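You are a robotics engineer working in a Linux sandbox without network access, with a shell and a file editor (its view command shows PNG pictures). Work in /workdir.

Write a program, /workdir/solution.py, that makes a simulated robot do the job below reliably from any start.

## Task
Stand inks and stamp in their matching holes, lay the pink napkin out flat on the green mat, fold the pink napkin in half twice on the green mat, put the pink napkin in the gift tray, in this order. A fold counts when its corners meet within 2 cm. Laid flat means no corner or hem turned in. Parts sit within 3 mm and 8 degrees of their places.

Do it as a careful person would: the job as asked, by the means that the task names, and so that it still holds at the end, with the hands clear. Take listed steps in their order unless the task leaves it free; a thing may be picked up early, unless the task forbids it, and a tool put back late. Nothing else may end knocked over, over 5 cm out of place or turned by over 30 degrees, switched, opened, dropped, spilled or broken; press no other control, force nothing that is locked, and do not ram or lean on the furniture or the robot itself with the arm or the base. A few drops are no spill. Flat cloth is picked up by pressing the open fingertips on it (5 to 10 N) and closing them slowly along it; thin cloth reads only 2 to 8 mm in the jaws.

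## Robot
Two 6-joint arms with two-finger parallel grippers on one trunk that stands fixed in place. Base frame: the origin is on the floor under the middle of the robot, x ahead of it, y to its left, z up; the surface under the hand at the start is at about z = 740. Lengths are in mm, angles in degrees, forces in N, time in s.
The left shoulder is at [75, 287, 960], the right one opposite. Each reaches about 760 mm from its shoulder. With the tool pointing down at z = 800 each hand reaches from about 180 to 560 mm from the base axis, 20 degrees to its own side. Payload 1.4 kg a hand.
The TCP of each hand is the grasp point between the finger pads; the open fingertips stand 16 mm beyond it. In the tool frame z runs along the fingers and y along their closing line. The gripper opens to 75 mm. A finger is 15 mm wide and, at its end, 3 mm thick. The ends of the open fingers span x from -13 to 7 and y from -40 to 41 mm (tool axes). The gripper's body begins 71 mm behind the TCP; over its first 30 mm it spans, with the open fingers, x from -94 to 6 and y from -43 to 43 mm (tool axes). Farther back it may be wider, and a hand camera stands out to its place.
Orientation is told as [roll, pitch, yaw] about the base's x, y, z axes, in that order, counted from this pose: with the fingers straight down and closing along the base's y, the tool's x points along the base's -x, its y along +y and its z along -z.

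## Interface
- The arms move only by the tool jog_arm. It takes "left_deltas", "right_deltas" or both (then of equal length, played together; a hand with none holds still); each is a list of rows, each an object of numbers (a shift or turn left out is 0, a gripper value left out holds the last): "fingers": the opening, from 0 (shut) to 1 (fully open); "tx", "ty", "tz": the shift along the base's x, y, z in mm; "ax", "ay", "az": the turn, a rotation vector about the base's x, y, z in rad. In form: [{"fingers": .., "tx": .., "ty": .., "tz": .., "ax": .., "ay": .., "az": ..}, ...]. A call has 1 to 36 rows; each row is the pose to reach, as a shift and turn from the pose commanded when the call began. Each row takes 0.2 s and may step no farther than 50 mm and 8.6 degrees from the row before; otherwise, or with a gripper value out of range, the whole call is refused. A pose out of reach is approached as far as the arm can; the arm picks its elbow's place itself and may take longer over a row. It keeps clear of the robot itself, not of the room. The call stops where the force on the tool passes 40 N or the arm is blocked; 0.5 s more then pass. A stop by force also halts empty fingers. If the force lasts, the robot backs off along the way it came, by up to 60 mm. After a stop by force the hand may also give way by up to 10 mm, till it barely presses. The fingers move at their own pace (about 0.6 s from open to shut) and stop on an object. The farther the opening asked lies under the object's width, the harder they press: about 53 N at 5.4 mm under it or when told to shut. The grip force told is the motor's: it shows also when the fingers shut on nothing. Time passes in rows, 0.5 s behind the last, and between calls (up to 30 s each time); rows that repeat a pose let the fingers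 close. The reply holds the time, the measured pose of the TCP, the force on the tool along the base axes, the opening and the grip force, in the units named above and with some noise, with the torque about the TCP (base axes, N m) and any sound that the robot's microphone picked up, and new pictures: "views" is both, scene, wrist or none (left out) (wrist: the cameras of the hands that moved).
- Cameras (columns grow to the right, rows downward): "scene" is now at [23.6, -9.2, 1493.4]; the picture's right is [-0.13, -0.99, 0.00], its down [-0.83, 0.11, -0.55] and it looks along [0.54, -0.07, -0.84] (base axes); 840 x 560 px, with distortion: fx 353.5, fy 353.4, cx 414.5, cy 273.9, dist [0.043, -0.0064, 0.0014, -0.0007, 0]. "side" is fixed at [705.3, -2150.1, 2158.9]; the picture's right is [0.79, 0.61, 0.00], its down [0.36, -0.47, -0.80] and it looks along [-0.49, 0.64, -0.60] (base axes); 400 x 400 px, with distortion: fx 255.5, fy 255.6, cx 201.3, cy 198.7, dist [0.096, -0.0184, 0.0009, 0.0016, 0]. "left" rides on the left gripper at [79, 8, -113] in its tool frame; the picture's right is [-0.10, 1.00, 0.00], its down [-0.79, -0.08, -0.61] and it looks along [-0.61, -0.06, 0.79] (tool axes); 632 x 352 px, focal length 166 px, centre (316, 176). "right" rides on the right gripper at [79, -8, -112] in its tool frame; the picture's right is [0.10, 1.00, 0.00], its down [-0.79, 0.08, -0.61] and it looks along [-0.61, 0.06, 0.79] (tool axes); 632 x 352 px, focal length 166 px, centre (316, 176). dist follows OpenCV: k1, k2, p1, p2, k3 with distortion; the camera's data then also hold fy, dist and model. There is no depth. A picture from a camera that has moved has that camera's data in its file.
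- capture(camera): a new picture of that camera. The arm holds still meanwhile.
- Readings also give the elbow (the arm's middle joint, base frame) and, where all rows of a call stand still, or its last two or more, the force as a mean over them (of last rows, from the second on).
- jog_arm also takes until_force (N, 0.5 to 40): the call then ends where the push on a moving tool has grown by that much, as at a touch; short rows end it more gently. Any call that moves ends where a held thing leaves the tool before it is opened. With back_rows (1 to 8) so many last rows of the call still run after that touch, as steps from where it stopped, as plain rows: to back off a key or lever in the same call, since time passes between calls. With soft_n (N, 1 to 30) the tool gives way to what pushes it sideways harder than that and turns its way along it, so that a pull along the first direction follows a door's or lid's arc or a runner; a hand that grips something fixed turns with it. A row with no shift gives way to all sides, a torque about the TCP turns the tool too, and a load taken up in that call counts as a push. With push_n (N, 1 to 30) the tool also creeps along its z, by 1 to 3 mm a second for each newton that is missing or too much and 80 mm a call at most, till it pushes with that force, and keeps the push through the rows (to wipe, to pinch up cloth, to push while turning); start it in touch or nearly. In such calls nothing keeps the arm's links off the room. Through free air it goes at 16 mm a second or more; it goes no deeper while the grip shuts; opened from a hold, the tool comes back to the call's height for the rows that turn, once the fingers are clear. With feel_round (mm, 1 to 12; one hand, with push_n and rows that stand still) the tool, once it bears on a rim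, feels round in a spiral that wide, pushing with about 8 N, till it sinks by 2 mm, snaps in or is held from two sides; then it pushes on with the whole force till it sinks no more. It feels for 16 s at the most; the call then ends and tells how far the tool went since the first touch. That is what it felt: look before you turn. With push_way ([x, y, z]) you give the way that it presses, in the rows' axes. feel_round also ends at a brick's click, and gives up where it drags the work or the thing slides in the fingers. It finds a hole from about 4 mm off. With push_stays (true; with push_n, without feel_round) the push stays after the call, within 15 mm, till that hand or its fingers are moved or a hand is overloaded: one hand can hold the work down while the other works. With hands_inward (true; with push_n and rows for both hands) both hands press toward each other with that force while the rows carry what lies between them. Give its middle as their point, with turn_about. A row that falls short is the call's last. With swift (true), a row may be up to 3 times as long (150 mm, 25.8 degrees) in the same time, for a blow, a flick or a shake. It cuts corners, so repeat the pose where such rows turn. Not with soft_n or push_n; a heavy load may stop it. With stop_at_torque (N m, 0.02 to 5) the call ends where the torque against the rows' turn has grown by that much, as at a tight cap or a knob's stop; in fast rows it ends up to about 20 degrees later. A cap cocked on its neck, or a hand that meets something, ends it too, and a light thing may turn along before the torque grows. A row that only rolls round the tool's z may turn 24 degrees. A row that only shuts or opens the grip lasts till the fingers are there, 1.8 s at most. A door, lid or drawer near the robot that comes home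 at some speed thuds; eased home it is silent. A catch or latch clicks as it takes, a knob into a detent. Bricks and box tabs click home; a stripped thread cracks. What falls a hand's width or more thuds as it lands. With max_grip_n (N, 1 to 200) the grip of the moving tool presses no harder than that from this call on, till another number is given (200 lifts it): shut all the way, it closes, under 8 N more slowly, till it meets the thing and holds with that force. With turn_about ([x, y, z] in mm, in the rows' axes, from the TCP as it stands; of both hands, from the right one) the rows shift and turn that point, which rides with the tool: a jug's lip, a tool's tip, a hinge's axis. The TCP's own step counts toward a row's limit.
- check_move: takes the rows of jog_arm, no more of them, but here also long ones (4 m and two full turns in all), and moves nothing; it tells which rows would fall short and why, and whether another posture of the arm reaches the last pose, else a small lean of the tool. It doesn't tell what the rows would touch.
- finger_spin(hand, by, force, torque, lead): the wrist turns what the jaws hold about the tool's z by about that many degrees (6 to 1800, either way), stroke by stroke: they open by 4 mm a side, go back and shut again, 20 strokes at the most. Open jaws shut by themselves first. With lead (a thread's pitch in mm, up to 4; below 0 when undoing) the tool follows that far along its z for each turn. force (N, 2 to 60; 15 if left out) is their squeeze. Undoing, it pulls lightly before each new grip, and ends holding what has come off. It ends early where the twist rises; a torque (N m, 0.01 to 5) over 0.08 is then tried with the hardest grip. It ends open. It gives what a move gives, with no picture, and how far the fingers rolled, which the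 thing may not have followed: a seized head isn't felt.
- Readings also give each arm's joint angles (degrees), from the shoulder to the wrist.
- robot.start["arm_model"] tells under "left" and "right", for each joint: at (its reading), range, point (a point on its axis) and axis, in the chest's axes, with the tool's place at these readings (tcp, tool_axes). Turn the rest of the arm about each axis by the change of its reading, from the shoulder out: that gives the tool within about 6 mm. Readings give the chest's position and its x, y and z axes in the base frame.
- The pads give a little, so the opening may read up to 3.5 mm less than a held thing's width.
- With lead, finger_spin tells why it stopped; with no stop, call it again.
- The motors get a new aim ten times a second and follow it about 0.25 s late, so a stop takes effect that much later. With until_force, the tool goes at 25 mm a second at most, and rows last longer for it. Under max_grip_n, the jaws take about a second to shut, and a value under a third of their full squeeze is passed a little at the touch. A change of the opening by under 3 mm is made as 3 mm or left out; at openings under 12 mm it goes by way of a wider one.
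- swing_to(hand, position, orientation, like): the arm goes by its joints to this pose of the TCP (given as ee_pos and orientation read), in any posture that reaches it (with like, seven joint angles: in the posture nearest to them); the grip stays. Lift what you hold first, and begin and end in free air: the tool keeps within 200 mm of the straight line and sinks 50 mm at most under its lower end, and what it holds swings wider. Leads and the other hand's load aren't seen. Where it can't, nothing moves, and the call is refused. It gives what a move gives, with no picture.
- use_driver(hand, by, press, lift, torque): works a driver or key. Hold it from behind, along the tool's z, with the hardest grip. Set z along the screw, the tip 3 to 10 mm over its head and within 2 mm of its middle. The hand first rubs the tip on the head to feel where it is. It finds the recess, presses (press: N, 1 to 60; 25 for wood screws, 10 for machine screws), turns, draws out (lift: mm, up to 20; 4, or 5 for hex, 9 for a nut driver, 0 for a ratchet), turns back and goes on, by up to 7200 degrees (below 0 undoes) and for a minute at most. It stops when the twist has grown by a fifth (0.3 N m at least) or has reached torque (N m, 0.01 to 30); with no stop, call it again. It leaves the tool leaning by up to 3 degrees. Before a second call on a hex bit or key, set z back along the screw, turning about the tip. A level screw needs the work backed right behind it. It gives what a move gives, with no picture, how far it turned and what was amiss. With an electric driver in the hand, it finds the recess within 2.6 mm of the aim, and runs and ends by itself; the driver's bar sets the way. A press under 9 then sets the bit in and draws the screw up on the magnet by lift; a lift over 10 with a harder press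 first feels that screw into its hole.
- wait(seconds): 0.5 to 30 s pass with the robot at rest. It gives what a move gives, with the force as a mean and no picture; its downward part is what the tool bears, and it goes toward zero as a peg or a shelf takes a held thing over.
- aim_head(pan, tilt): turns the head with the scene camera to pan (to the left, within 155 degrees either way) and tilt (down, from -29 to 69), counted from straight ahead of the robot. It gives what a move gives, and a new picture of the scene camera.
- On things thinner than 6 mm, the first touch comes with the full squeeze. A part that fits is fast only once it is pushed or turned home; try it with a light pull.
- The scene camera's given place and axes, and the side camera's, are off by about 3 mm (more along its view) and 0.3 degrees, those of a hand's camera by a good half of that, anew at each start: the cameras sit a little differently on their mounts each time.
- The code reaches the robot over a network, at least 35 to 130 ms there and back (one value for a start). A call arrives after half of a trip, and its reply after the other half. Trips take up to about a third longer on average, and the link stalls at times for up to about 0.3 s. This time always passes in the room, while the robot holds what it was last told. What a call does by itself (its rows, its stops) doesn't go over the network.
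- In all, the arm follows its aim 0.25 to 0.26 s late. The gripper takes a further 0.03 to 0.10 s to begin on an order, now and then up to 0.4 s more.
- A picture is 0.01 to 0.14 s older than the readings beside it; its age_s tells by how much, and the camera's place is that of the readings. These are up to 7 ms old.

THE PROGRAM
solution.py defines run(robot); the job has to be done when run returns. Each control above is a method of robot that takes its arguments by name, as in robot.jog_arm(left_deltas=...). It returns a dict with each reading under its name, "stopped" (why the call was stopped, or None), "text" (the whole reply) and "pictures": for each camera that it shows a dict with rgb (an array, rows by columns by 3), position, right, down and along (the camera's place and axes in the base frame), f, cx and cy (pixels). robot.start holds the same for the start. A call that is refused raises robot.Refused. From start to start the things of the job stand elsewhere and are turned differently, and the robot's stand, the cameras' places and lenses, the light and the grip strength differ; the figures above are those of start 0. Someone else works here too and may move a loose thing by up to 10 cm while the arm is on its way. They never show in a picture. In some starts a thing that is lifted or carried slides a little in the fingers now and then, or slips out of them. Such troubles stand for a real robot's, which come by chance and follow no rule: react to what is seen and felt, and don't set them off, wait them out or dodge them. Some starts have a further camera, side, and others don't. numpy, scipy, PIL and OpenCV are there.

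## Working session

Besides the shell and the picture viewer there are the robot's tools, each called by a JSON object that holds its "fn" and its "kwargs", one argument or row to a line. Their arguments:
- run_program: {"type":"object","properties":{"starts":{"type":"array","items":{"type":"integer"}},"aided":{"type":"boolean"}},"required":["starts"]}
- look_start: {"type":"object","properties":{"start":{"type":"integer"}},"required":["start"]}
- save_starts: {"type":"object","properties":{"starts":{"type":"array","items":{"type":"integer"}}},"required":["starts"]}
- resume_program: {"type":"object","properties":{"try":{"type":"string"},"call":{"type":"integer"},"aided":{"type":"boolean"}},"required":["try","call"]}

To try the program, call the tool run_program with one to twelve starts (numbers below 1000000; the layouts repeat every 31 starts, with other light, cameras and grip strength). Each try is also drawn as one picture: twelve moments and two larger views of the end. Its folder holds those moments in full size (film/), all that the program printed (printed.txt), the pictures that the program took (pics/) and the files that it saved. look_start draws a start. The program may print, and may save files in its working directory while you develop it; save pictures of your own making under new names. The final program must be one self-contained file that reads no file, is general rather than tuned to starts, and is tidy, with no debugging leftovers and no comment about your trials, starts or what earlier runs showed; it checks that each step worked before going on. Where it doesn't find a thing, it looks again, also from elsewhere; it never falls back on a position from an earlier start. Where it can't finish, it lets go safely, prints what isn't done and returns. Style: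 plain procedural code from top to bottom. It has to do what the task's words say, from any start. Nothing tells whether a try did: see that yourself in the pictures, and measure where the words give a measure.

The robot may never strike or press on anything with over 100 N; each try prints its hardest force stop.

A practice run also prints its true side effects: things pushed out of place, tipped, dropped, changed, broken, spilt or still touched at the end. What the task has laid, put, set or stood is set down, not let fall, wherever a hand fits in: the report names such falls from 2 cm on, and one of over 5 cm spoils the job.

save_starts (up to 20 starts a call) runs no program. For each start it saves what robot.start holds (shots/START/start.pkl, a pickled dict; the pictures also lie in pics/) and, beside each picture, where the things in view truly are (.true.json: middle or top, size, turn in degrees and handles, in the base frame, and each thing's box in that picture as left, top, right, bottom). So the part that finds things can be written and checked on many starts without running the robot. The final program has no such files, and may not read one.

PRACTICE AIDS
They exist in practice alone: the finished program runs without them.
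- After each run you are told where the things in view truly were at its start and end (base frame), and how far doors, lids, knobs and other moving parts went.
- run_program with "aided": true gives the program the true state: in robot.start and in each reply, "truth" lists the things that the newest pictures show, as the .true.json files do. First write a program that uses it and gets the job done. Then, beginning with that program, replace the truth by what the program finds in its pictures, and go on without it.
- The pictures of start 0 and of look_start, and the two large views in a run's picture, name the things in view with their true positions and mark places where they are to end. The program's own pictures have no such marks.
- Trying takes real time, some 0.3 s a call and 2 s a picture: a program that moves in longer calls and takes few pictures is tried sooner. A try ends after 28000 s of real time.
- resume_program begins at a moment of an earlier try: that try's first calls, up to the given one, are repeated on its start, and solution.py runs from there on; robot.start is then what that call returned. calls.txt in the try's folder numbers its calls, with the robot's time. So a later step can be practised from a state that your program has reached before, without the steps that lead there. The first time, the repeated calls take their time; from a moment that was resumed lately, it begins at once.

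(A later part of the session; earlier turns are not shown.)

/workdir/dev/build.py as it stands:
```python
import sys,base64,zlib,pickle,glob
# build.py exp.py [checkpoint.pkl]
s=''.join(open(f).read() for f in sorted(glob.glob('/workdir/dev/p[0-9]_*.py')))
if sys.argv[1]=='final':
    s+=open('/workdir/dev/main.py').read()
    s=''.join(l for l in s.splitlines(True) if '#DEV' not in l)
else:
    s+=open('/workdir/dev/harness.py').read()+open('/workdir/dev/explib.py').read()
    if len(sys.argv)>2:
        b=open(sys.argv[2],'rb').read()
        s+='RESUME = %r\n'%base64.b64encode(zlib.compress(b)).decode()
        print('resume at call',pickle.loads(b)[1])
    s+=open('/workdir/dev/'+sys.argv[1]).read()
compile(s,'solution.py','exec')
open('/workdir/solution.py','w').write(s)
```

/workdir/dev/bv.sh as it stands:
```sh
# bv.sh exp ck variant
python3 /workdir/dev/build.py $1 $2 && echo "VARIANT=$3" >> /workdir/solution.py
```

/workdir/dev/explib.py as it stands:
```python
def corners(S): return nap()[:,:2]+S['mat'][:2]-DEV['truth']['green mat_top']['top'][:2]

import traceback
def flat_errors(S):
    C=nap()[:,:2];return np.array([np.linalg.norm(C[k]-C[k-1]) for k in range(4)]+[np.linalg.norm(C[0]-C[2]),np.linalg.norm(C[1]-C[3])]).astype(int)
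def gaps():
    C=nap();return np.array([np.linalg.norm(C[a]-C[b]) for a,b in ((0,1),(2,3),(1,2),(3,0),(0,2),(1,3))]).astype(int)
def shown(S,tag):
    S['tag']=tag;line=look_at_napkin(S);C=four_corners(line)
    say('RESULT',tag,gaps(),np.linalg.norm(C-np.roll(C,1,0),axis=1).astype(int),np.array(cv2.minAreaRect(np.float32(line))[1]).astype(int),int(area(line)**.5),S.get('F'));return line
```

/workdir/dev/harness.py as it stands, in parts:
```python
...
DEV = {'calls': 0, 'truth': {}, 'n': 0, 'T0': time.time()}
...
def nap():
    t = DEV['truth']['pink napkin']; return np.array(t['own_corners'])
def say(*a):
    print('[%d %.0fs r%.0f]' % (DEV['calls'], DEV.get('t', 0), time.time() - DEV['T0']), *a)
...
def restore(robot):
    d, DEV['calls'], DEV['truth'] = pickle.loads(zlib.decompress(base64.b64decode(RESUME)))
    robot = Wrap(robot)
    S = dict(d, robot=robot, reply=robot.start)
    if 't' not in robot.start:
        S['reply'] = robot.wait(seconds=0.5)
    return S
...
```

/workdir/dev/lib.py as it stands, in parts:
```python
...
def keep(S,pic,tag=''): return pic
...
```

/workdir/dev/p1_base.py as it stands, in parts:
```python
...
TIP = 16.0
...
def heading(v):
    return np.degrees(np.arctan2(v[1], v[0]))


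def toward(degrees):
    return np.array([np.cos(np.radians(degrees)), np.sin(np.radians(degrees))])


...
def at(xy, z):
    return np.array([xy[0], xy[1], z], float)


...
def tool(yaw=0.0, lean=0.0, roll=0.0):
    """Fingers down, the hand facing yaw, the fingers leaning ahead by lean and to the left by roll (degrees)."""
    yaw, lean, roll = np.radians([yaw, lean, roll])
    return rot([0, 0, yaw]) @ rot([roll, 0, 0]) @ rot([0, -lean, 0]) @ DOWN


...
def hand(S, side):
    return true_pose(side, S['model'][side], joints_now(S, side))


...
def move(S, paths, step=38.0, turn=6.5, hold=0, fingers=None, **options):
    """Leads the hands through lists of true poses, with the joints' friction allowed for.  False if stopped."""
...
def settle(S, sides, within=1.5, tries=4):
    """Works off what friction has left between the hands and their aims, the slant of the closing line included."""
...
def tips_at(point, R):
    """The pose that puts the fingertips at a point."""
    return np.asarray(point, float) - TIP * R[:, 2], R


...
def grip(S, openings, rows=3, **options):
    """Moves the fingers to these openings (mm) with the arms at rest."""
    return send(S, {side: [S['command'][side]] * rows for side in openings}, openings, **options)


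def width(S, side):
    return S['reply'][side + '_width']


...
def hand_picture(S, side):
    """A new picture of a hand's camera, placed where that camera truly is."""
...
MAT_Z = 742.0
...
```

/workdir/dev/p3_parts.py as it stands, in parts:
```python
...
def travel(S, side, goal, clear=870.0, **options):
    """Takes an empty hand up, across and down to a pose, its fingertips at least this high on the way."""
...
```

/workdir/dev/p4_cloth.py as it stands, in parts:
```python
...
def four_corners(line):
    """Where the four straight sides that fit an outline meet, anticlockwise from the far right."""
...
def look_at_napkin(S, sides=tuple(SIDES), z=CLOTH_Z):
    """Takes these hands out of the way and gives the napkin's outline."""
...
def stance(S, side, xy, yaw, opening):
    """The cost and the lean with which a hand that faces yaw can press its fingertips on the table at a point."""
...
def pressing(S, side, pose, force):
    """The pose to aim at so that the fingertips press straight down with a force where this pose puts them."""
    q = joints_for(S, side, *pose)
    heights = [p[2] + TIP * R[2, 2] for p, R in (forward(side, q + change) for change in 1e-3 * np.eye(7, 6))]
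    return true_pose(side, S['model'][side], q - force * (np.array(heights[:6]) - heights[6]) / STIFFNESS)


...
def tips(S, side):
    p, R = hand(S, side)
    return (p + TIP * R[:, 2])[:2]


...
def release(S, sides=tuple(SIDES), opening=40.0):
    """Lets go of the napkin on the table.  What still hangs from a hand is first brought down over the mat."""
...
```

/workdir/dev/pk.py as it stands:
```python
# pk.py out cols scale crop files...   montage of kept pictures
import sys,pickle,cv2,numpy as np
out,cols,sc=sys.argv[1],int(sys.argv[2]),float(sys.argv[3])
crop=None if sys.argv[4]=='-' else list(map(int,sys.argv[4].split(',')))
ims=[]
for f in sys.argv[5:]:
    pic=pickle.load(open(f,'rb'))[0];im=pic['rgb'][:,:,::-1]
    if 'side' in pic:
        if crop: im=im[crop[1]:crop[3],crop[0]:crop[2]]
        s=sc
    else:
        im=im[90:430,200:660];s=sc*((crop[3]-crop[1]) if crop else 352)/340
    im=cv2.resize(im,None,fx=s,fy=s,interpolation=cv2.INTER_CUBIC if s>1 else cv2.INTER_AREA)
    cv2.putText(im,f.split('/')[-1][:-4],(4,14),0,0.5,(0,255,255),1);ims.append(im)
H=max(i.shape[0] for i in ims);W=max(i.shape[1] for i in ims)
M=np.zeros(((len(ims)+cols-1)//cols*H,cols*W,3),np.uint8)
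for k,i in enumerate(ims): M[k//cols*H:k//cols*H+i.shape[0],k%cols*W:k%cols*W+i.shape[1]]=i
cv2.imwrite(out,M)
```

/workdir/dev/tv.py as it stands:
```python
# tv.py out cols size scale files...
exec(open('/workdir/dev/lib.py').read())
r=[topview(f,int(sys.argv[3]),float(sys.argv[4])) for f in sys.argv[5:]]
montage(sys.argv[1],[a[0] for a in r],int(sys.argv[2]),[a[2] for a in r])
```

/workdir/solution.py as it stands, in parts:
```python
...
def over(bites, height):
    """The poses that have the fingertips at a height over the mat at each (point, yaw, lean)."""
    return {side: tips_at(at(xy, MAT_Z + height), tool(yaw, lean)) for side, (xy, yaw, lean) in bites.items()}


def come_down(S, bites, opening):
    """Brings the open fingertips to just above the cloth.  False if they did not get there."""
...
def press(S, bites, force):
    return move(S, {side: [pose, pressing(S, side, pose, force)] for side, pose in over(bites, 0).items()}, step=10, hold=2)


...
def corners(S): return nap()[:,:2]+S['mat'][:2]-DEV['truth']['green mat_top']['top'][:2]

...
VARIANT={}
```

```bash
cd /workdir; cat > dev/log.sh <<'E'
# log.sh N : printed lines of the newest run (or run N)
d=$(ls -d /workdir/runs/${1:-}*_start* | tail -1); echo $d; grep -v '^ *$' $d/printed.txt | sed 's/array//g; s/, dtype=float32//g; s/  */ /g' | cut -c1-${2:-200}
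E
sh dev/log.sh; d=$(ls -d runs/*_start* | tail -1); python3 dev/tv.py /tmp/a.png 5 400 0.9 $d/p*fold1* $d/p*first* $d/p*second* $d/p*laid* $d/p*fold2*
```

```text
/workdir/runs/034_start2
[381 603s r3] pull open 0.98 top 749.0 [[584, 23, 743], [274, 24, 747], [266, -281, 748], [581, -290, 749]] 
[381 603s r3] fold once [ 390. -124.5 0. ] 136.36122667910797
[391 628s r45] pinch [('left', ([430.3, 4.2, -90.3, 3. ])), ('right', ([ 429. , -268.5, 89.7, 3. ]))] [([-0.9, -2.6, 12. ]), ([-1.4, -0.4, 11.3])] [([-1.3, -2.1]), ([-2.1, -0.3])] [2.2, 1.8]
[394 635s r69] hanging open 0.08 top 934.0 [[602, 33, 787], [601, 29, 782], [581, -274, 769], [608, -275, 777]] 
[395 639s r86] laid True open 0.48 top 764.0 [[530, 28, 743], [517, 31, 743], [524, -279, 743], [523, -282, 749]] 
[400 648s r101] fold1 open 0.5 top 761.0 [[530, 28, 743], [517, 31, 743], [525, -279, 743], [524, -282, 749]] 
[400 648s r101] RESULT fold1 [ 13 6 310 310 307 313] [155 313 149 318] [320 157] 218 {'far': 24, 'near': 20, 'h1': 30, 'h2': 4, 'opening': 40, 'taut': 3}
[400 648s r101] checkpoint once
[407 662s r131] pinch [('left', ([ 398.1, -126.3, 0.3, 21. ]))] [([-0.8, 1.7, 11.1])] [([-0.5, 2.6])] [1.5]
[410 666s r148] first open 0.45 top 777.0 [[510, 17, 743], [503, 25, 743], [511, -276, 744], [506, -273, 750]] 
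[421 680s r188] second 2.6 open 0.44 top 780.0 [[524, 2, 743], [511, 16, 743], [515, -269, 744], [515, -256, 750]] 
[423 683s r198] up open 0.08 top 934.0 [[530, -115, 790], [524, -102, 770], [521, -132, 769], [521, -135, 787]] 
[423 683s r198] fold again [ 330. -109.5 0.2] 54.14592
[425 690s r226] hanging open 0.08 top 935.0 [[556, -159, 798], [571, -140, 775], [540, -155, 779], [504, -156, 803]] 
[426 694s r241] laid True open 0.23 top 780.0 [[459, -186, 743], [473, -166, 743], [466, -171, 743], [412, -162, 742]] 
[432 701s r262] fold2 open 0.25 top 779.0 [[462, -183, 743], [475, -164, 743], [467, -170, 743], [413, -161, 743]] 
[432 701s r262] RESULT fold2 [23 54 10 53 13 62] [153 154 163 154] [171 157] 154 {'far': 24, 'near': 20, 'h1': 30, 'h2': 4, 'opening': 40, 'taut': 3}
[432 701s r262] checkpoint twice
```

View /tmp/a.png

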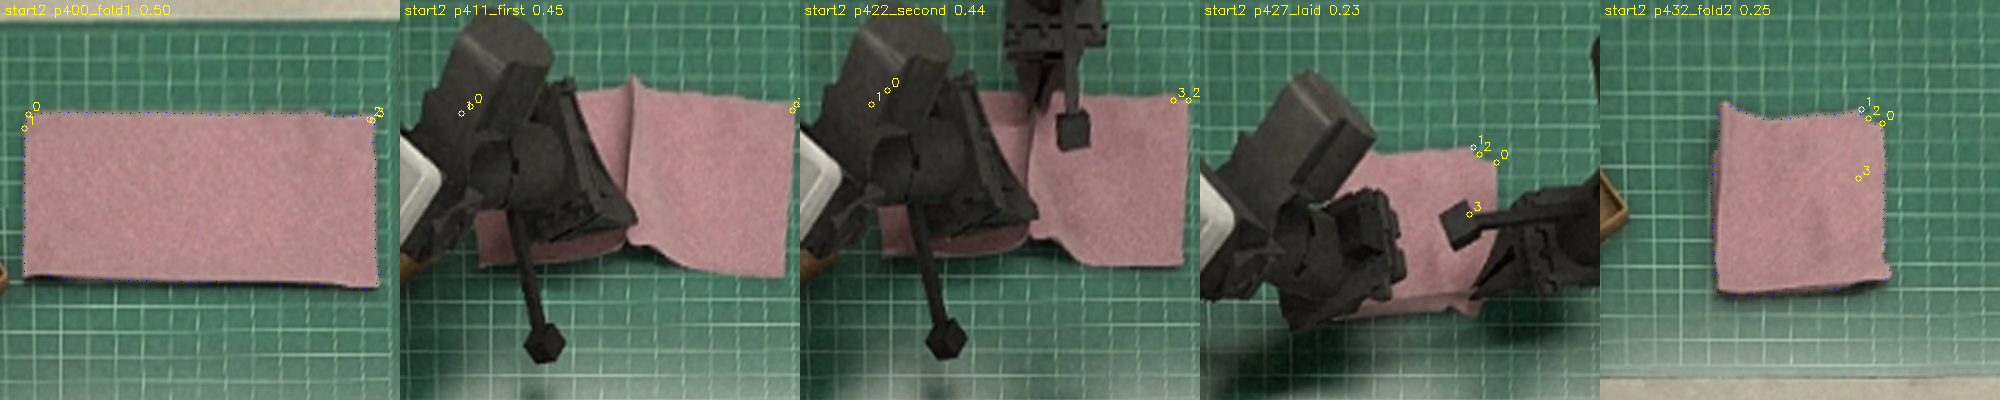

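```bash
cd /workdir; cat >> dev/explib.py <<'E'
def edge_grab(S,side,edge,yaw,inward,d_in,d_out,bias,force,follow,lean=None):
    # edge: point on the edge; inward: +1 if the cloth lies to the hand's left
    n=inward*toward(yaw+90);opening=d_in+d_out;mid=edge+n*(d_in-d_out)/2
    lean=stance(S,side,mid,yaw,opening)[1] if lean is None else lean
    R=tool(yaw,lean,inward*bias);up=opening/2*np.sin(np.radians(bias))
    pose=lambda xy,z:tips_at(at(xy,MAT_Z+z),R)
    if np.linalg.norm(pose(mid,70)[0]-S['aim'][side][0])>70: travel(S,side,pose(mid,70),fingers={side:opening})
    move(S,{side:pose(mid,40)},hold=1,fingers={side:opening});move(S,{side:pose(mid,18)},step=15,hold=1);settle(S,[side],2,3)
    move(S,{side:[pose(mid,up),pressing(S,side,pose(mid,up),force)]},step=10,hold=2)
    f=S['reply'][side+'_force'][2];a=nap()
    ok=move(S,{side:[pressing(S,side,pose(mid+n*follow*opening/2*k/6,up*(1-k/6)),force) for k in range(1,7)]},fingers={side:np.linspace(opening,0,7)[1:]},hold=2)
    if not ok: grip(S,{side:0})
    end=mid+n*follow*opening/2
    say('GRAB',(d_in,d_out,bias,force,follow),'f',f,'w',width(S,side),'tips',((tips(S,side)-edge)@n).round(1),'shift',(nap()-a)[:,:2]@n)
    return end,n,pose
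E
cat > dev/exp25.py <<'E'
def run(robot):
    S=restore(robot)
    try:
        for v in VARIANT:
            S['tag']='before';line=look_at_napkin(S);C=four_corners(line);yaw=heading(C[1]-C[2]);a=nap()
            end,n,pose=edge_grab(S,'left',(C[1]+C[2])/2,yaw,-1,*v)
            move(S,{'left':[pose(end,6),pose(end,30)]},step=12,hold=1);keep(S,hand_picture(S,'left'),'held');b=nap()
            move(S,{'left':[pose(end-20*n,30),pose(end-20*n,10)]},step=12,hold=1);w=width(S,'left')
            release(S,['left'],30)
            say('   lifted',(b-a)[:,:2]@n,'w',w,'after',(nap()-a)[:,:2]@n,gaps())
        shown(S,'end')
    except Exception: print(traceback.format_exc())
    print(' \n'*1100)
E
sh dev/bv.sh exp25.py runs/025_start2/ck_twice.pkl '[(22,8,10,4,1),(30,8,10,4,1),(22,8,10,4,0),(16,8,15,2,1)]'; python3 dev/mock.py runs/025_start2/ck_twice.pkl runs/025_start2/p431* | grep -v '^ *$' | tail -3 | cut -c1-170
```

```text
resume at call 431
[494 88s r0]    lifted [0. 0. 0. 0.] w 1.5 after [0. 0. 0. 0.] [17 10 18 19 27 17]
[496 91s r1] end open 0.27 top 764.0 [[290, -122, 743], [279, -109, 743], [263, -118, 747], [271, -124, 743]] 
[496 91s r1] RESULT end [17 10 18 19 27 17] [175 161 150 159] [162 172] 160 {'taut': 4, 'opening': 36, 'drag': 35, 'inset': 4, 'turn': 0}
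```

{"fn": "resume_program", "kwargs": {
  "try": "025_start2",
  "call": 431,
  "aided": true
}}

```text
start 2: the program ran to its end; ended at 796 s after 65 calls; force stops 0; side effects: none; picture: runs/035_start2/film.png
truly, at the start (base frame, mm): gift tray middle [388.0, 220.0, 754.0], turned -149.0 degrees; blue ink bottle middle [219.0, -226.0, 769.0], turned 35.0 degrees; red ink bottle middle [311.0, -356.0, 769.0], turned 108.0 degrees; yellow ink bottle middle [404.0, -383.0, 769.0], turned -34.0 degrees; green ink bottle middle [259.0, -396.0, 769.0], turned 0.0 degrees; snowflake stamp middle [424.0, -454.0, 767.0], turned 18.0 degrees; pink napkin middle [561.0, -326.0, 756.0], its own corners [[530.0, -233.0, 744.0], [513.0, -313.0, 741.0], [552.0, -492.0, 741.0], [644.0, -270.0, 741.0]], 32% lying open; green mat top [425.0, -100.0, 742.0], turned -90.0 degrees; gift tray top [405.0, 194.0, 746.0], turned -149.0 degrees
truly, at the end (base frame, mm): gift tray middle [372.0, 209.0, 754.0], turned -145.0 degrees; blue ink bottle middle [378.0, 342.0, 773.0], turned -178.0 degrees; red ink bottle middle [346.0, 319.0, 773.0], turned -111.0 degrees; yellow ink bottle middle [313.0, 298.0, 773.0], turned 116.0 degrees; green ink bottle middle [281.0, 276.0, 773.0], turned 155.0 degrees; snowflake stamp middle [247.0, 252.0, 771.0], turned -178.0 degrees; pink napkin middle [346.0, 3.0, 751.0], its own corners [[281.0, -67.0, 743.0], [271.0, -54.0, 743.0], [252.0, -54.0, 746.0], [262.0, -59.0, 743.0]], 24% lying open; green mat top [425.0, -100.0, 742.0], turned -90.0 degrees; gift tray top [390.0, 184.0, 746.0], turned -145.0 degrees; green album page middle [347.0, -615.0, 755.0], turned -87.0 degrees
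0.0 after [0.  0.2 0.  0. ] [16 11 19 20 31 10]
[496 796s r198] end open 0.24 top 795.0 [[281, -67, 743], [271, -54, 743], [252, -54, 746], [262, -59, 743]] 
[496 796s r198] RESULT end [16 11 19 20 31 10] [179 141 161 162] [160 176] 157 {'taut': 4, 'opening': 36, 'drag': 35, 'inset': 4, 'turn': 0}
```

```bash
cd /workdir; sh dev/log.sh | grep -v before; d=$(ls -d runs/*_start* | tail -1); python3 dev/pk.py /tmp/b.png 4 2.5 226,110,406,270 $d/p*left_held*;python3 dev/tv.py /tmp/a.png 4 450 0.6 $(ls $d/p*before* | tail -3) $d/p*end*; cat > dev/st.py <<'E'
import cv2,numpy as np,sys
I=[cv2.imread(f) for f in sys.argv[1:]];W=max(i.shape[1] for i in I)
cv2.imwrite('/tmp/a.png',np.vstack([np.pad(i,((0,0),(0,W-i.shape[1]),(0,0))) for i in I]))
E
python3 dev/st.py /tmp/b.png /tmp/a.png
```

```text
/workdir/runs/035_start2
[440 712s r20] GRAB (22, 8, 10, 4, 1) f 10.2 w 4.6 tips 11.2 shift [-3. -1. -9. -7.9]
[446 720s r47] lifted [ -4. -2. -10. -9.9] w 2.4 after [-16.9 -15.9 -21.9 -22.9] [16 10 16 20 29 11]
[456 735s r69] GRAB (30, 8, 10, 4, 1) f 15.9 w 6.2 tips 18.6 shift [ 0.1 0. -0.9 -1. ]
[462 743s r93] lifted [0.1 0. 0.2 0. ] w 2.2 after [-10.6 -10.7 -10.5 -11.7] [16 11 18 19 30 10]
[472 764s r132] GRAB (22, 8, 10, 4, 0) f 14.9 w 2.2 tips 7.0 shift [-2. -1. -3.8 -2.8]
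[478 772s r156] lifted [-11. -11.1 -14.9 -13.9] w 2.4 after [-25.7 -27.1 -29.7 -28.7] [15 11 20 20 31 11]
[488 786s r173] GRAB (16, 8, 15, 2, 1) f 20.2 w 0.0 tips 3.1 shift [0. 0. 0. 0.]
[494 794s r195] lifted [0. 0. 0. 0.] w 0.0 after [0. 0.2 0. 0. ] [16 11 19 20 31 10]
[496 796s r198] end open 0.24 top 795.0 [[281, -67, 743], [271, -54, 743], [252, -54, 746], [262, -59, 743]] 
[496 796s r198] RESULT end [16 11 19 20 31 10] [179 141 161 162] [160 176] 157 {'taut': 4, 'opening': 36, 'drag': 35, 'inset': 4, 'turn': 0}
```

View /tmp/a.png

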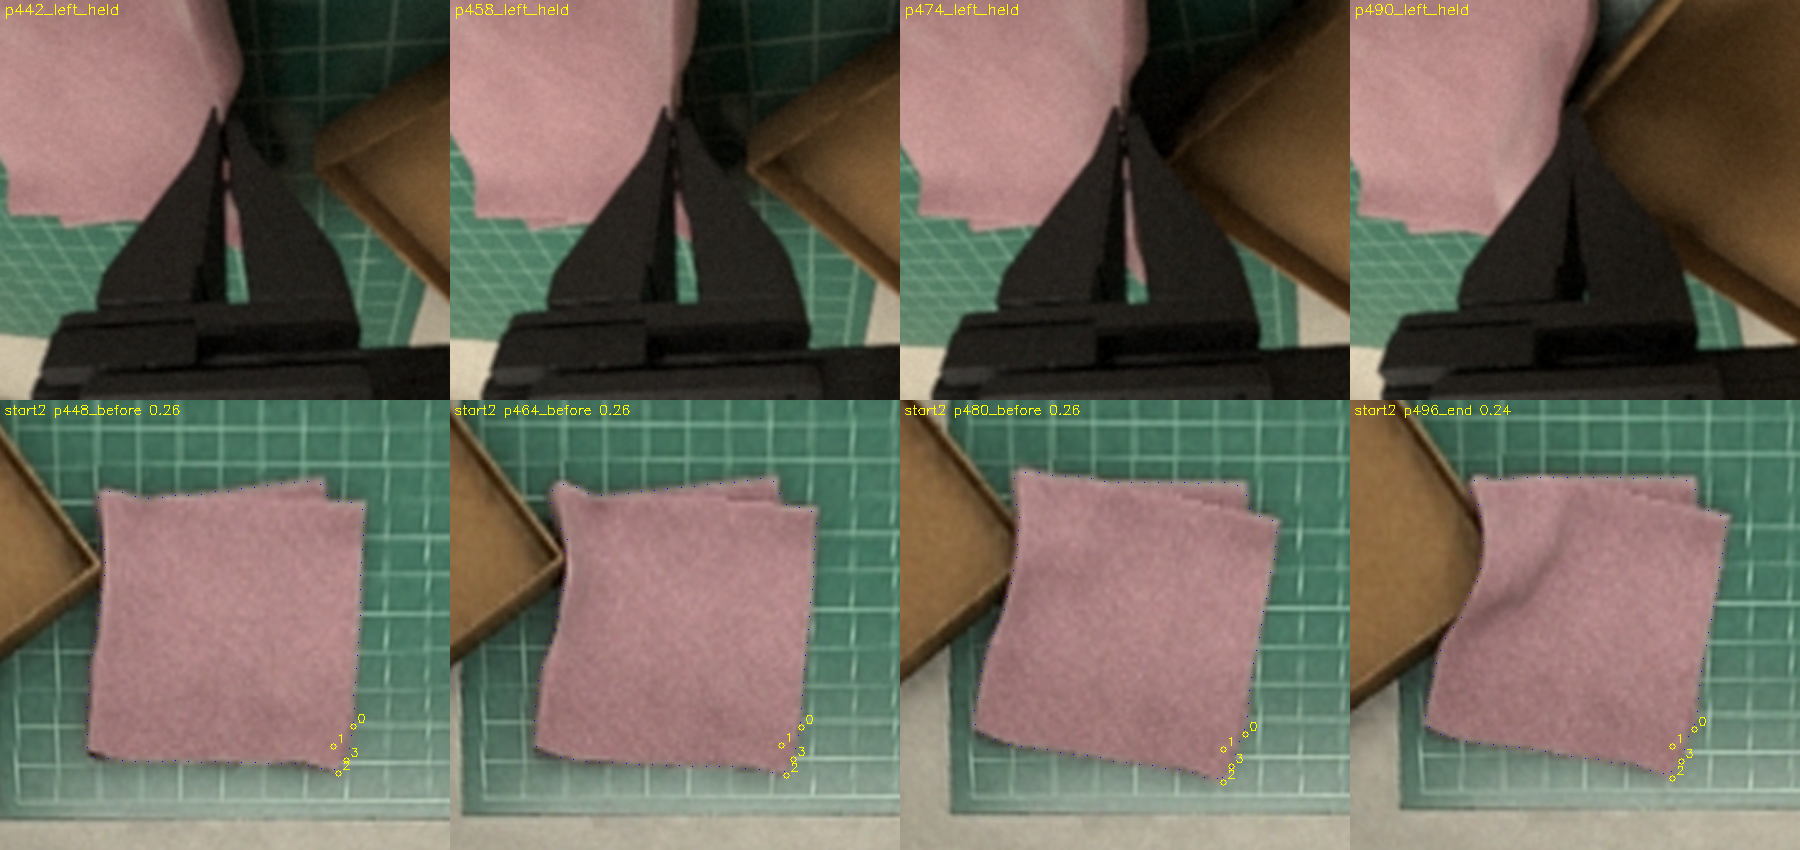

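```bash
cd /workdir; cat > dev/exp26.py <<'E'
def run(robot):
    S=restore(robot)
    try:
        for v in VARIANT:
            S['tag']='before';line=look_at_napkin(S);C=four_corners(line);yaw=heading(C[0]-C[3]);a=nap()
            end,n,pose=edge_grab(S,'right',C[3]+v[0]*toward(yaw),yaw,1,*v[1:])
            def rel():
                p,R=hand(S,'right');c=nap()[2:]+np.r_[S['mat'][:2]-DEV['truth']['green mat_top']['top'][:2],0];return ((c-p-TIP*R[:,2])@R).round().tolist()
            r0=rel();move(S,{'right':[pose(end,6),pose(end+10*n,50)]},step=12,hold=1);keep(S,hand_picture(S,'right'),'held');r1=rel()
            move(S,{'right':[pose(end,10)]},step=12,hold=1);w=width(S,'right')
            release(S,['right'],30)
            say('   in hand',r0,r1,'w',w,'after',(nap()-a)[2:].tolist(),gaps()[:2])
        shown(S,'end')
    except Exception: print(traceback.format_exc())
    print(' \n'*1100)
E
sh dev/bv.sh exp26.py runs/024_start2/ck_once0.pkl '[(18,30,8,10,4,1),(18,40,8,10,4,1),(18,24,8,10,4,1),(12,34,8,10,4,1)]'; python3 dev/mock.py runs/024_start2/ck_once0.pkl runs/024_start2/p398* | grep -v '^ *$' | tail -3 | cut -c1-170
```

```text
resume at call 398
[461 87s r0]    in hand [[14.0, -23.0, -23.0], [6.0, -27.0, -19.0]] [[27.0, -53.0, 45.0], [19.0, -58.0, 49.0]] w 1.5 after [[0.0, 0.0, 0.0], [0.0, 0.0, 0.0]] [5 9]
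[463 90s r0] end open 0.5 top 754.0 [[361, 33, 745], [357, 32, 748], [352, -275, 747], [360, -279, 743]] 
[463 90s r0] RESULT end [  5   9 307 312 308 311] [157 317 160 313] [320 160] 223 {'taut': 4, 'opening': 36, 'drag': 35, 'inset': 4, 'turn': 0}
```

{"fn": "resume_program", "kwargs": {
  "try": "024_start2",
  "call": 398,
  "aided": true
}}

```text
start 2: the program ran to its end; ended at 737 s after 62 calls; force stops 0; side effects: none; picture: runs/036_start2/film.png
truly, at the start (base frame, mm): gift tray middle [388.0, 220.0, 754.0], turned -149.0 degrees; blue ink bottle middle [219.0, -226.0, 769.0], turned 35.0 degrees; red ink bottle middle [311.0, -356.0, 769.0], turned 108.0 degrees; yellow ink bottle middle [404.0, -383.0, 769.0], turned -34.0 degrees; green ink bottle middle [259.0, -396.0, 769.0], turned 0.0 degrees; snowflake stamp middle [424.0, -454.0, 767.0], turned 18.0 degrees; pink napkin middle [561.0, -326.0, 756.0], its own corners [[530.0, -233.0, 744.0], [513.0, -313.0, 741.0], [552.0, -492.0, 741.0], [644.0, -270.0, 741.0]], 32% lying open; green mat top [425.0, -100.0, 742.0], turned -90.0 degrees; gift tray top [405.0, 194.0, 746.0], turned -149.0 degrees
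truly, at the end (base frame, mm): gift tray middle [377.0, 218.0, 754.0], turned -144.0 degrees; blue ink bottle middle [380.0, 351.0, 773.0], turned -173.0 degrees; red ink bottle middle [348.0, 328.0, 773.0], turned -107.0 degrees; yellow ink bottle middle [317.0, 305.0, 773.0], turned 114.0 degrees; green ink bottle middle [285.0, 282.0, 773.0], turned 155.0 degrees; snowflake stamp middle [252.0, 258.0, 771.0], turned -178.0 degrees; pink napkin middle [428.0, -118.0, 745.0], its own corners [[361.0, 33.0, 745.0], [357.0, 32.0, 748.0], [343.0, -223.0, 743.0], [345.0, -236.0, 744.0]], 47% lying open; green mat top [425.0, -100.0, 742.0], turned -90.0 degrees; gift tray top [395.0, 193.0, 746.0], turned -144.0 degrees; green album page middle [347.0, -615.0, 755.0], turned -87.0 degrees
, 3.0, -2.0], [-2.0, 12.0, -4.0]] [ 5 13]
[460 736s r206] end open 0.47 top 767.0 [[361, 33, 745], [357, 32, 748], [343, -223, 743], [345, -236, 744]] 
[460 736s r206] RESULT end [  5  13 255 269 256 268] [166 325 159 271] [317 165] 216 {'taut': 4, 'opening': 36, 'drag': 35, 'inset': 4, 'turn': 0}
```

```bash
cd /workdir; sh dev/log.sh "" 250| grep -v before; d=$(ls -d runs/*_start* | tail -1); python3 dev/pk.py /tmp/b.png 4 2.5 226,110,406,270 $d/p*right_held*;python3 dev/tv.py /tmp/a.png 4 450 0.8 $(ls $d/p*before* | tail -3) $d/p*end*; python3 dev/st.py /tmp/b.png /tmp/a.png
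```

```text
/workdir/runs/036_start2
[405 654s r11] GRAB (30, 8, 10, 4, 1) f 9.9 w 7.7 tips 8.0 shift [0. 0. 0. 5.]
[411 662s r30] in hand [[20.0, -4.0, -3.0], [12.0, -3.0, -3.0]] [[19.0, -0.0, -3.0], [19.0, -35.0, 42.0]] w 1.5 after [[-2.0, 30.0, -2.0], [-3.0, 2.0, 0.0]] [ 5 32]
[421 677s r51] GRAB (40, 8, 10, 4, 1) f 10.3 w 8.6 tips 24.6 shift [ 0. 0. -1.1 23. ]
[427 689s r89] in hand [[23.0, 4.0, -5.0], [14.0, -4.0, -3.0]] [[21.0, 13.0, -0.0], [12.0, 0.0, -3.0]] w 1.5 after [[-5.0, 11.0, 4.0], [-2.0, 19.0, 17.0]] [ 5 28]
[437 704s r114] GRAB (24, 8, 10, 4, 1) f 8.4 w 1.5 tips 11.7 shift [ 0. 0. -8.9 11.2]
[443 712s r145] in hand [[29.0, 1.0, -5.0], [16.0, -0.0, -14.0]] [[29.0, 5.0, 0.0], [16.0, 1.0, -13.0]] w 1.5 after [[-3.0, 8.0, -4.0], [-8.0, 10.0, -12.0]] [ 5 22]
[452 726s r169] GRAB (34, 8, 10, 4, 1) f 10.5 w 1.5 tips 22.7 shift [ 0. 0. 3.8 19.6]
[458 734s r201] in hand [[24.0, 3.0, -3.0], [12.0, -0.0, -12.0]] [[24.0, 7.0, -0.0], [12.0, -0.0, -11.0]] w 1.5 after [[1.0, 3.0, -2.0], [-2.0, 12.0, -4.0]] [ 5 13]
[460 736s r206] end open 0.47 top 767.0 [[361, 33, 745], [357, 32, 748], [343, -223, 743], [345, -236, 744]] 
[460 736s r206] RESULT end [ 5 13 255 269 256 268] [166 325 159 271] [317 165] 216 {'taut': 4, 'opening': 36, 'drag': 35, 'inset': 4, 'turn': 0}
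```

View /tmp/a.png

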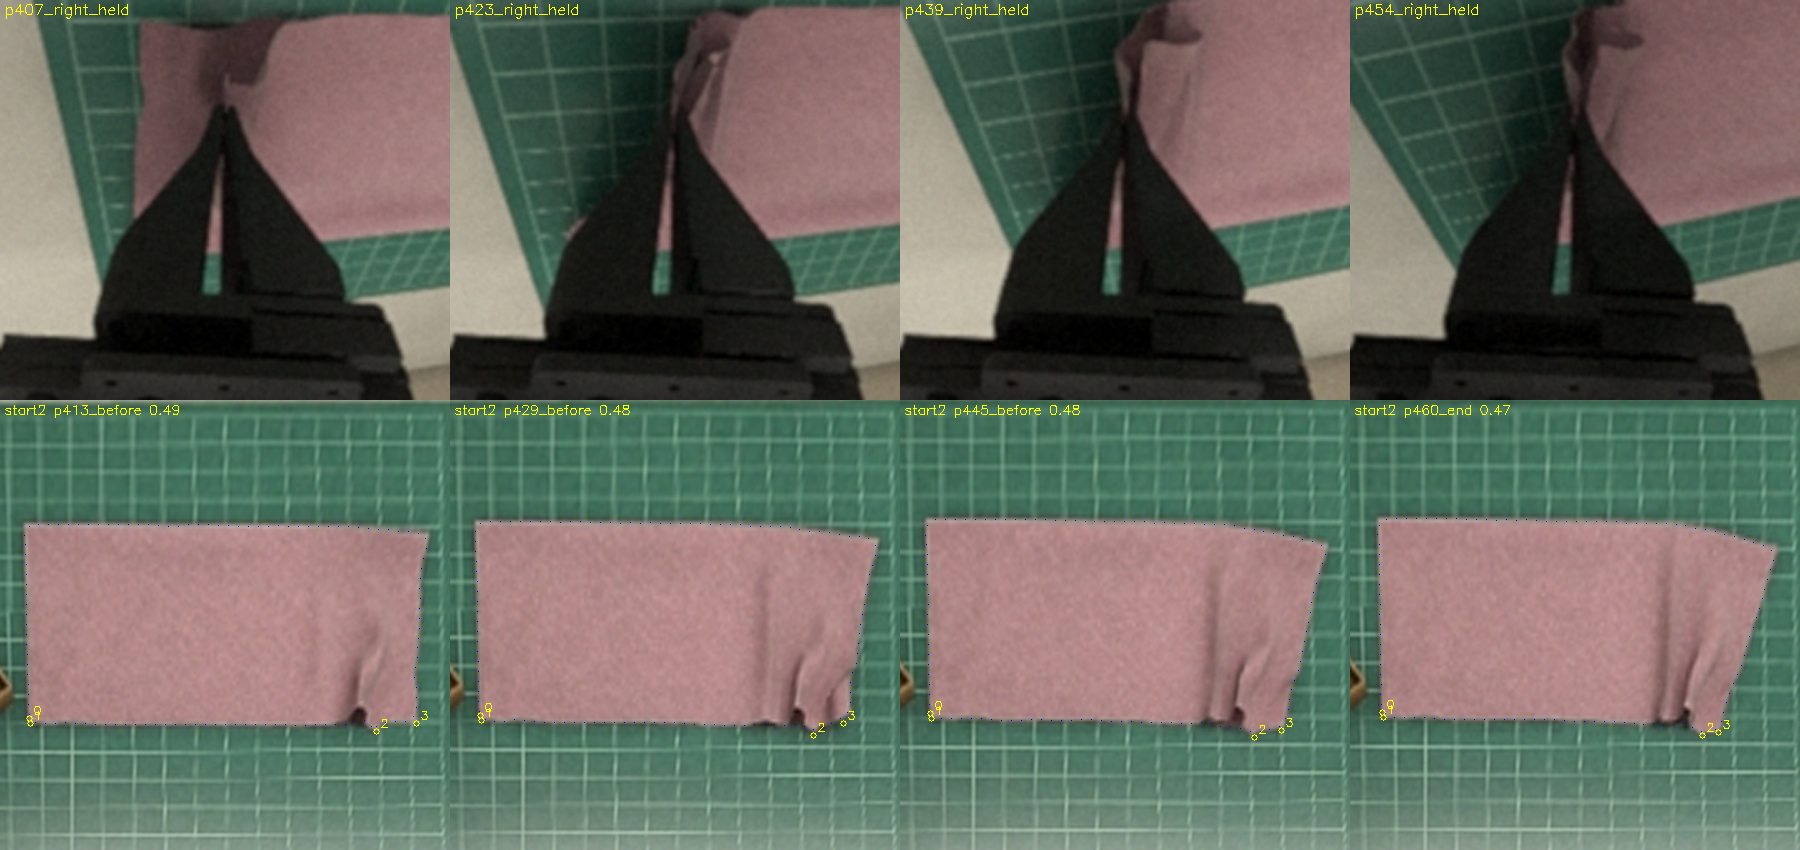

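```bash
cd /workdir; cat > dev/exp27.py <<'E'
def run(robot):
    S=restore(robot);rng=np.random.default_rng(VARIANT[0])
    try:
        line=look_at_napkin(S);C0=corners(S)
        for off,(force,mode,inset,opening) in zip((-104,104,-52,52,0),VARIANT[1]):
            C=corners(S)
            spot=np.array([C0[:,0].mean()-2+inset,C[:,1].mean()+off+rng.uniform(-4,4)])
            b={'right':(spot,0,stance(S,'right',spot,0,opening)[1])}
            come_down(S,b,opening);press(S,b,force);f=S['reply']['right_force'][2];before=nap()
            if mode=='rows': ok=grip(S,{'right':np.linspace(opening,0,8)[1:]},rows=7,max_grip_n=200)
            if mode=='fast': ok=grip(S,{'right':0},rows=1,max_grip_n=200)
            if mode=='slow': ok=grip(S,{'right':0},rows=1,max_grip_n=7.5)
            d=(nap()-before)[:,1];w=width(S,'right');press(S,b,force)
            grip(S,{'right':np.linspace(0,opening,6)[1:]},rows=6,max_grip_n=200);move(S,over(b,40),step=14,hold=1)
            say('PINCH',off,force,mode,inset,opening,'f',f,ok,'w',w,'top',d[2]-d[1],'bottom',d[3]-d[0],'slip',d[0]-d[1],d[2]-d[3],'after',(nap()-before)[:,1])
        shown(S,'end')
    except Exception: print(traceback.format_exc())
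    print(' \n'*1100)
E
cat > dev/rv.sh <<'E'
echo "VARIANT=$1" >> /workdir/solution.py
E
python3 dev/build.py exp27.py runs/024_start2/ck_once0.pkl; cat >> solution.py <<'E'
_r=np.random.default_rng()
VARIANT=(int(_r.integers(1000)),[([3,8,16,26][_r.integers(4)],['rows','fast','slow'][_r.integers(3)],[10,20][_r.integers(2)],34) for _ in range(5)])
E
```

```text
resume at call 398
```

{"fn": "resume_program", "kwargs": {
  "try": "024_start2",
  "call": 398,
  "aided": true
}}

```text
start 2: the program ran to its end; ended at 734 s after 55 calls; force stops 0; side effects: none; picture: runs/037_start2/film.png
truly, at the start (base frame, mm): gift tray middle [388.0, 220.0, 754.0], turned -149.0 degrees; blue ink bottle middle [219.0, -226.0, 769.0], turned 35.0 degrees; red ink bottle middle [311.0, -356.0, 769.0], turned 108.0 degrees; yellow ink bottle middle [404.0, -383.0, 769.0], turned -34.0 degrees; green ink bottle middle [259.0, -396.0, 769.0], turned 0.0 degrees; snowflake stamp middle [424.0, -454.0, 767.0], turned 18.0 degrees; pink napkin middle [561.0, -326.0, 756.0], its own corners [[530.0, -233.0, 744.0], [513.0, -313.0, 741.0], [552.0, -492.0, 741.0], [644.0, -270.0, 741.0]], 32% lying open; green mat top [425.0, -100.0, 742.0], turned -90.0 degrees; gift tray top [405.0, 194.0, 746.0], turned -149.0 degrees
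truly, at the end (base frame, mm): gift tray middle [377.0, 218.0, 754.0], turned -144.0 degrees; blue ink bottle middle [380.0, 351.0, 773.0], turned -173.0 degrees; red ink bottle middle [348.0, 328.0, 773.0], turned -107.0 degrees; yellow ink bottle middle [317.0, 305.0, 773.0], turned 114.0 degrees; green ink bottle middle [285.0, 282.0, 773.0], turned 155.0 degrees; snowflake stamp middle [252.0, 258.0, 771.0], turned -178.0 degrees; pink napkin middle [419.0, -127.0, 745.0], its own corners [[351.0, 23.0, 745.0], [333.0, 8.0, 743.0], [332.0, -261.0, 744.0], [354.0, -280.0, 743.0]], 49% lying open; green mat top [425.0, -100.0, 742.0], turned -90.0 degrees; gift tray top [395.0, 193.0, 746.0], turned -144.0 degrees; green album page middle [347.0, -615.0, 755.0], turned -87.0 degrees
ttom 3.0 slip -1.0 1.0 after [0. 1. 5. 3.]
[453 734s r250] end open 0.49 top 759.0 [[351, 23, 745], [333, 8, 743], [332, -261, 744], [354, -280, 743]] 
[453 734s r250] RESULT end [ 23  29 269 303 284 288] [165 317 159 303] [172 319] 222 {'taut': 4, 'opening': 36, 'drag': 35, 'inset': 4, 'turn': 0}
```

{"fn": "resume_program", "kwargs": {
  "try": "024_start2",
  "call": 398,
  "aided": true
}}

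```text
start 2: the program ran to its end; ended at 735 s after 49 calls; force stops 0; side effects: none; picture: runs/038_start2/film.png
truly, at the start (base frame, mm): gift tray middle [388.0, 220.0, 754.0], turned -149.0 degrees; blue ink bottle middle [219.0, -226.0, 769.0], turned 35.0 degrees; red ink bottle middle [311.0, -356.0, 769.0], turned 108.0 degrees; yellow ink bottle middle [404.0, -383.0, 769.0], turned -34.0 degrees; green ink bottle middle [259.0, -396.0, 769.0], turned 0.0 degrees; snowflake stamp middle [424.0, -454.0, 767.0], turned 18.0 degrees; pink napkin middle [561.0, -326.0, 756.0], its own corners [[530.0, -233.0, 744.0], [513.0, -313.0, 741.0], [552.0, -492.0, 741.0], [644.0, -270.0, 741.0]], 32% lying open; green mat top [425.0, -100.0, 742.0], turned -90.0 degrees; gift tray top [405.0, 194.0, 746.0], turned -149.0 degrees
truly, at the end (base frame, mm): gift tray middle [377.0, 218.0, 754.0], turned -144.0 degrees; blue ink bottle middle [380.0, 351.0, 773.0], turned -173.0 degrees; red ink bottle middle [348.0, 328.0, 773.0], turned -107.0 degrees; yellow ink bottle middle [317.0, 305.0, 773.0], turned 114.0 degrees; green ink bottle middle [285.0, 282.0, 773.0], turned 155.0 degrees; snowflake stamp middle [252.0, 258.0, 771.0], turned -178.0 degrees; pink napkin middle [413.0, -129.0, 745.0], its own corners [[332.0, 10.0, 745.0], [322.0, -2.0, 751.0], [330.0, -258.0, 743.0], [350.0, -276.0, 743.0]], 48% lying open; green mat top [425.0, -100.0, 742.0], turned -90.0 degrees; gift tray top [395.0, 193.0, 746.0], turned -144.0 degrees; green album page middle [347.0, -615.0, 755.0], turned -87.0 degrees
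6.0 slip 4.0 15.0 after [ 1. -3. 23.  7.]
[447 735s r217] end open 0.48 top 767.0 [[332, 10, 745], [322, -2, 751], [330, -258, 743], [350, -276, 743]] 
[447 735s r217] RESULT end [ 16  26 256 286 268 275] [167 317 156 288] [176 316] 218 {'taut': 4, 'opening': 36, 'drag': 35, 'inset': 4, 'turn': 0}
```

{"fn": "resume_program", "kwargs": {
  "try": "024_start2",
  "call": 398,
  "aided": true
}}

```text
start 2: the program ran to its end; ended at 749 s after 56 calls; force stops 0; side effects: none; picture: runs/039_start2/film.png
truly, at the start (base frame, mm): gift tray middle [388.0, 220.0, 754.0], turned -149.0 degrees; blue ink bottle middle [219.0, -226.0, 769.0], turned 35.0 degrees; red ink bottle middle [311.0, -356.0, 769.0], turned 108.0 degrees; yellow ink bottle middle [404.0, -383.0, 769.0], turned -34.0 degrees; green ink bottle middle [259.0, -396.0, 769.0], turned 0.0 degrees; snowflake stamp middle [424.0, -454.0, 767.0], turned 18.0 degrees; pink napkin middle [561.0, -326.0, 756.0], its own corners [[530.0, -233.0, 744.0], [513.0, -313.0, 741.0], [552.0, -492.0, 741.0], [644.0, -270.0, 741.0]], 32% lying open; green mat top [425.0, -100.0, 742.0], turned -90.0 degrees; gift tray top [405.0, 194.0, 746.0], turned -149.0 degrees
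truly, at the end (base frame, mm): gift tray middle [377.0, 218.0, 754.0], turned -144.0 degrees; blue ink bottle middle [380.0, 351.0, 773.0], turned -173.0 degrees; red ink bottle middle [348.0, 328.0, 773.0], turned -107.0 degrees; yellow ink bottle middle [317.0, 305.0, 773.0], turned 114.0 degrees; green ink bottle middle [285.0, 282.0, 773.0], turned 155.0 degrees; snowflake stamp middle [252.0, 258.0, 771.0], turned -178.0 degrees; pink napkin middle [408.0, -117.0, 745.0], its own corners [[339.0, 25.0, 745.0], [327.0, 24.0, 750.0], [318.0, -249.0, 745.0], [341.0, -262.0, 743.0]], 48% lying open; green mat top [425.0, -100.0, 742.0], turned -90.0 degrees; gift tray top [395.0, 193.0, 746.0], turned -144.0 degrees; green album page middle [347.0, -615.0, 755.0], turned -87.0 degrees
6.0 slip 2.0 -5.0 after [-3. -5.  4.  8.]
[454 749s r257] end open 0.48 top 764.0 [[339, 25, 745], [327, 24, 750], [318, -249, 745], [341, -262, 743]] 
[454 749s r257] RESULT end [ 13  26 273 287 274 286] [163 317 157 287] [315 169] 219 {'taut': 4, 'opening': 36, 'drag': 35, 'inset': 4, 'turn': 0}
```

{"fn": "resume_program", "kwargs": {
  "try": "024_start2",
  "call": 398,
  "aided": true
}}

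```text
start 2: the program ran to its end; ended at 744 s after 55 calls; force stops 0; side effects: none; picture: runs/040_start2/film.png
truly, at the start (base frame, mm): gift tray middle [388.0, 220.0, 754.0], turned -149.0 degrees; blue ink bottle middle [219.0, -226.0, 769.0], turned 35.0 degrees; red ink bottle middle [311.0, -356.0, 769.0], turned 108.0 degrees; yellow ink bottle middle [404.0, -383.0, 769.0], turned -34.0 degrees; green ink bottle middle [259.0, -396.0, 769.0], turned 0.0 degrees; snowflake stamp middle [424.0, -454.0, 767.0], turned 18.0 degrees; pink napkin middle [561.0, -326.0, 756.0], its own corners [[530.0, -233.0, 744.0], [513.0, -313.0, 741.0], [552.0, -492.0, 741.0], [644.0, -270.0, 741.0]], 32% lying open; green mat top [425.0, -100.0, 742.0], turned -90.0 degrees; gift tray top [405.0, 194.0, 746.0], turned -149.0 degrees
truly, at the end (base frame, mm): gift tray middle [377.0, 218.0, 754.0], turned -144.0 degrees; blue ink bottle middle [380.0, 351.0, 773.0], turned -173.0 degrees; red ink bottle middle [348.0, 328.0, 773.0], turned -107.0 degrees; yellow ink bottle middle [317.0, 305.0, 773.0], turned 114.0 degrees; green ink bottle middle [285.0, 282.0, 773.0], turned 155.0 degrees; snowflake stamp middle [252.0, 258.0, 771.0], turned -178.0 degrees; pink napkin middle [418.0, -118.0, 745.0], its own corners [[350.0, 29.0, 745.0], [341.0, 25.0, 747.0], [321.0, -246.0, 745.0], [346.0, -266.0, 743.0]], 48% lying open; green mat top [425.0, -100.0, 742.0], turned -90.0 degrees; gift tray top [395.0, 193.0, 746.0], turned -144.0 degrees; green album page middle [347.0, -615.0, 755.0], turned -87.0 degrees
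ttom 5.0 slip 0.0 1.0 after [1. 1. 9. 5.]
[453 744s r226] end open 0.48 top 760.0 [[350, 29, 745], [341, 25, 747], [321, -246, 745], [346, -266, 743]] 
[453 744s r226] RESULT end [ 10  32 271 295 276 291] [152 320 166 295] [320 172] 221 {'taut': 4, 'opening': 36, 'drag': 35, 'inset': 4, 'turn': 0}
```

```bash
cd /workdir; for n in 037 038 039 040; do sh dev/log.sh $n | grep PINCH | cut -d' ' -f5-; done
```

```text
-104 8 fast 20 34 f 12.6 True w 1.8 top 42.0 bottom 9.0 slip 6.0 27.0 after [ -5. -11. -2. -2.]
104 3 slow 20 34 f 5.9 True w 2.0 top 16.0 bottom 4.0 slip 9.0 3.0 after [1. 5. 4. 1.]
-52 3 rows 10 34 f 7.9 True w 1.8 top 18.0 bottom 5.0 slip 1.0 12.0 after [-3. -4. 12. 0.]
52 26 slow 10 34 f 31.1 True w 29.9 top -1.0 bottom 0.0 slip 0.0 -1.0 after [ -3. -15. -5. -2.]
0 16 fast 10 34 f 22.3 True w 2.2 top 3.0 bottom 3.0 slip -1.0 1.0 after [0. 1. 5. 3.]
-104 3 slow 10 34 f 3.2 True w 2.2 top 18.0 bottom 3.0 slip 7.0 8.0 after [ -3. -10. -3. 4.]
104 3 slow 10 34 f 4.5 True w 2.0 top 14.0 bottom 3.0 slip 9.0 2.0 after [ 0. -7. 0. -2.]
-52 26 rows 20 34 f 30.7 True w 4.6 top 22.0 bottom 23.0 slip -4.0 3.0 after [-13. -8. -4. -5.]
52 16 rows 20 34 f 22.5 True w 5.3 top 15.0 bottom 18.0 slip -3.0 0.0 after [-8. -6. 1. 0.]
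0 3 fast 20 34 f 8.1 True w 1.8 top 25.0 bottom 6.0 slip 4.0 15.0 after [ 1. -3. 23. 7.]
-104 26 slow 10 34 f 29.9 True w 29.7 top 3.0 bottom 3.0 slip 0.0 0.0 after [ -3. -10. -7. 2.]
104 16 rows 20 34 f 21.2 True w 4.8 top 20.0 bottom 6.0 slip 6.0 8.0 after [-4. 6. 15. 2.]
-52 16 slow 10 34 f 21.3 True w 12.1 top 10.0 bottom 2.0 slip -1.0 9.0 after [ 3. 3. 10. -2.]
52 16 slow 10 34 f 20.9 True w 8.1 top 21.0 bottom 21.0 slip 4.0 -4.0 after [-2. 0. 4. 8.]
0 26 rows 10 34 f 31.0 True w 6.2 top 13.0 bottom 16.0 slip 2.0 -5.0 after [-3. -5. 4. 8.]
-104 26 slow 10 34 f 29.8 True w 31.7 top 1.0 bottom 1.0 slip 0.0 0.0 after [-2. -3. -4. 2.]
104 3 slow 20 34 f 5.3 True w 1.8 top 24.0 bottom 7.0 slip 9.0 8.0 after [-1. -5. 8. 0.]
-52 16 rows 10 34 f 21.3 False w 9.9 top 15.0 bottom 3.0 slip -1.0 13.0 after [ 0. 1. 13. 2.]
52 16 rows 10 34 f 22.3 True w 5.5 top 17.0 bottom 18.0 slip 1.0 -2.0 after [-2. -2. 3. 5.]
0 26 fast 20 34 f 29.0 True w 7.7 top 6.0 bottom 5.0 slip 0.0 1.0 after [1. 1. 9. 5.]
```

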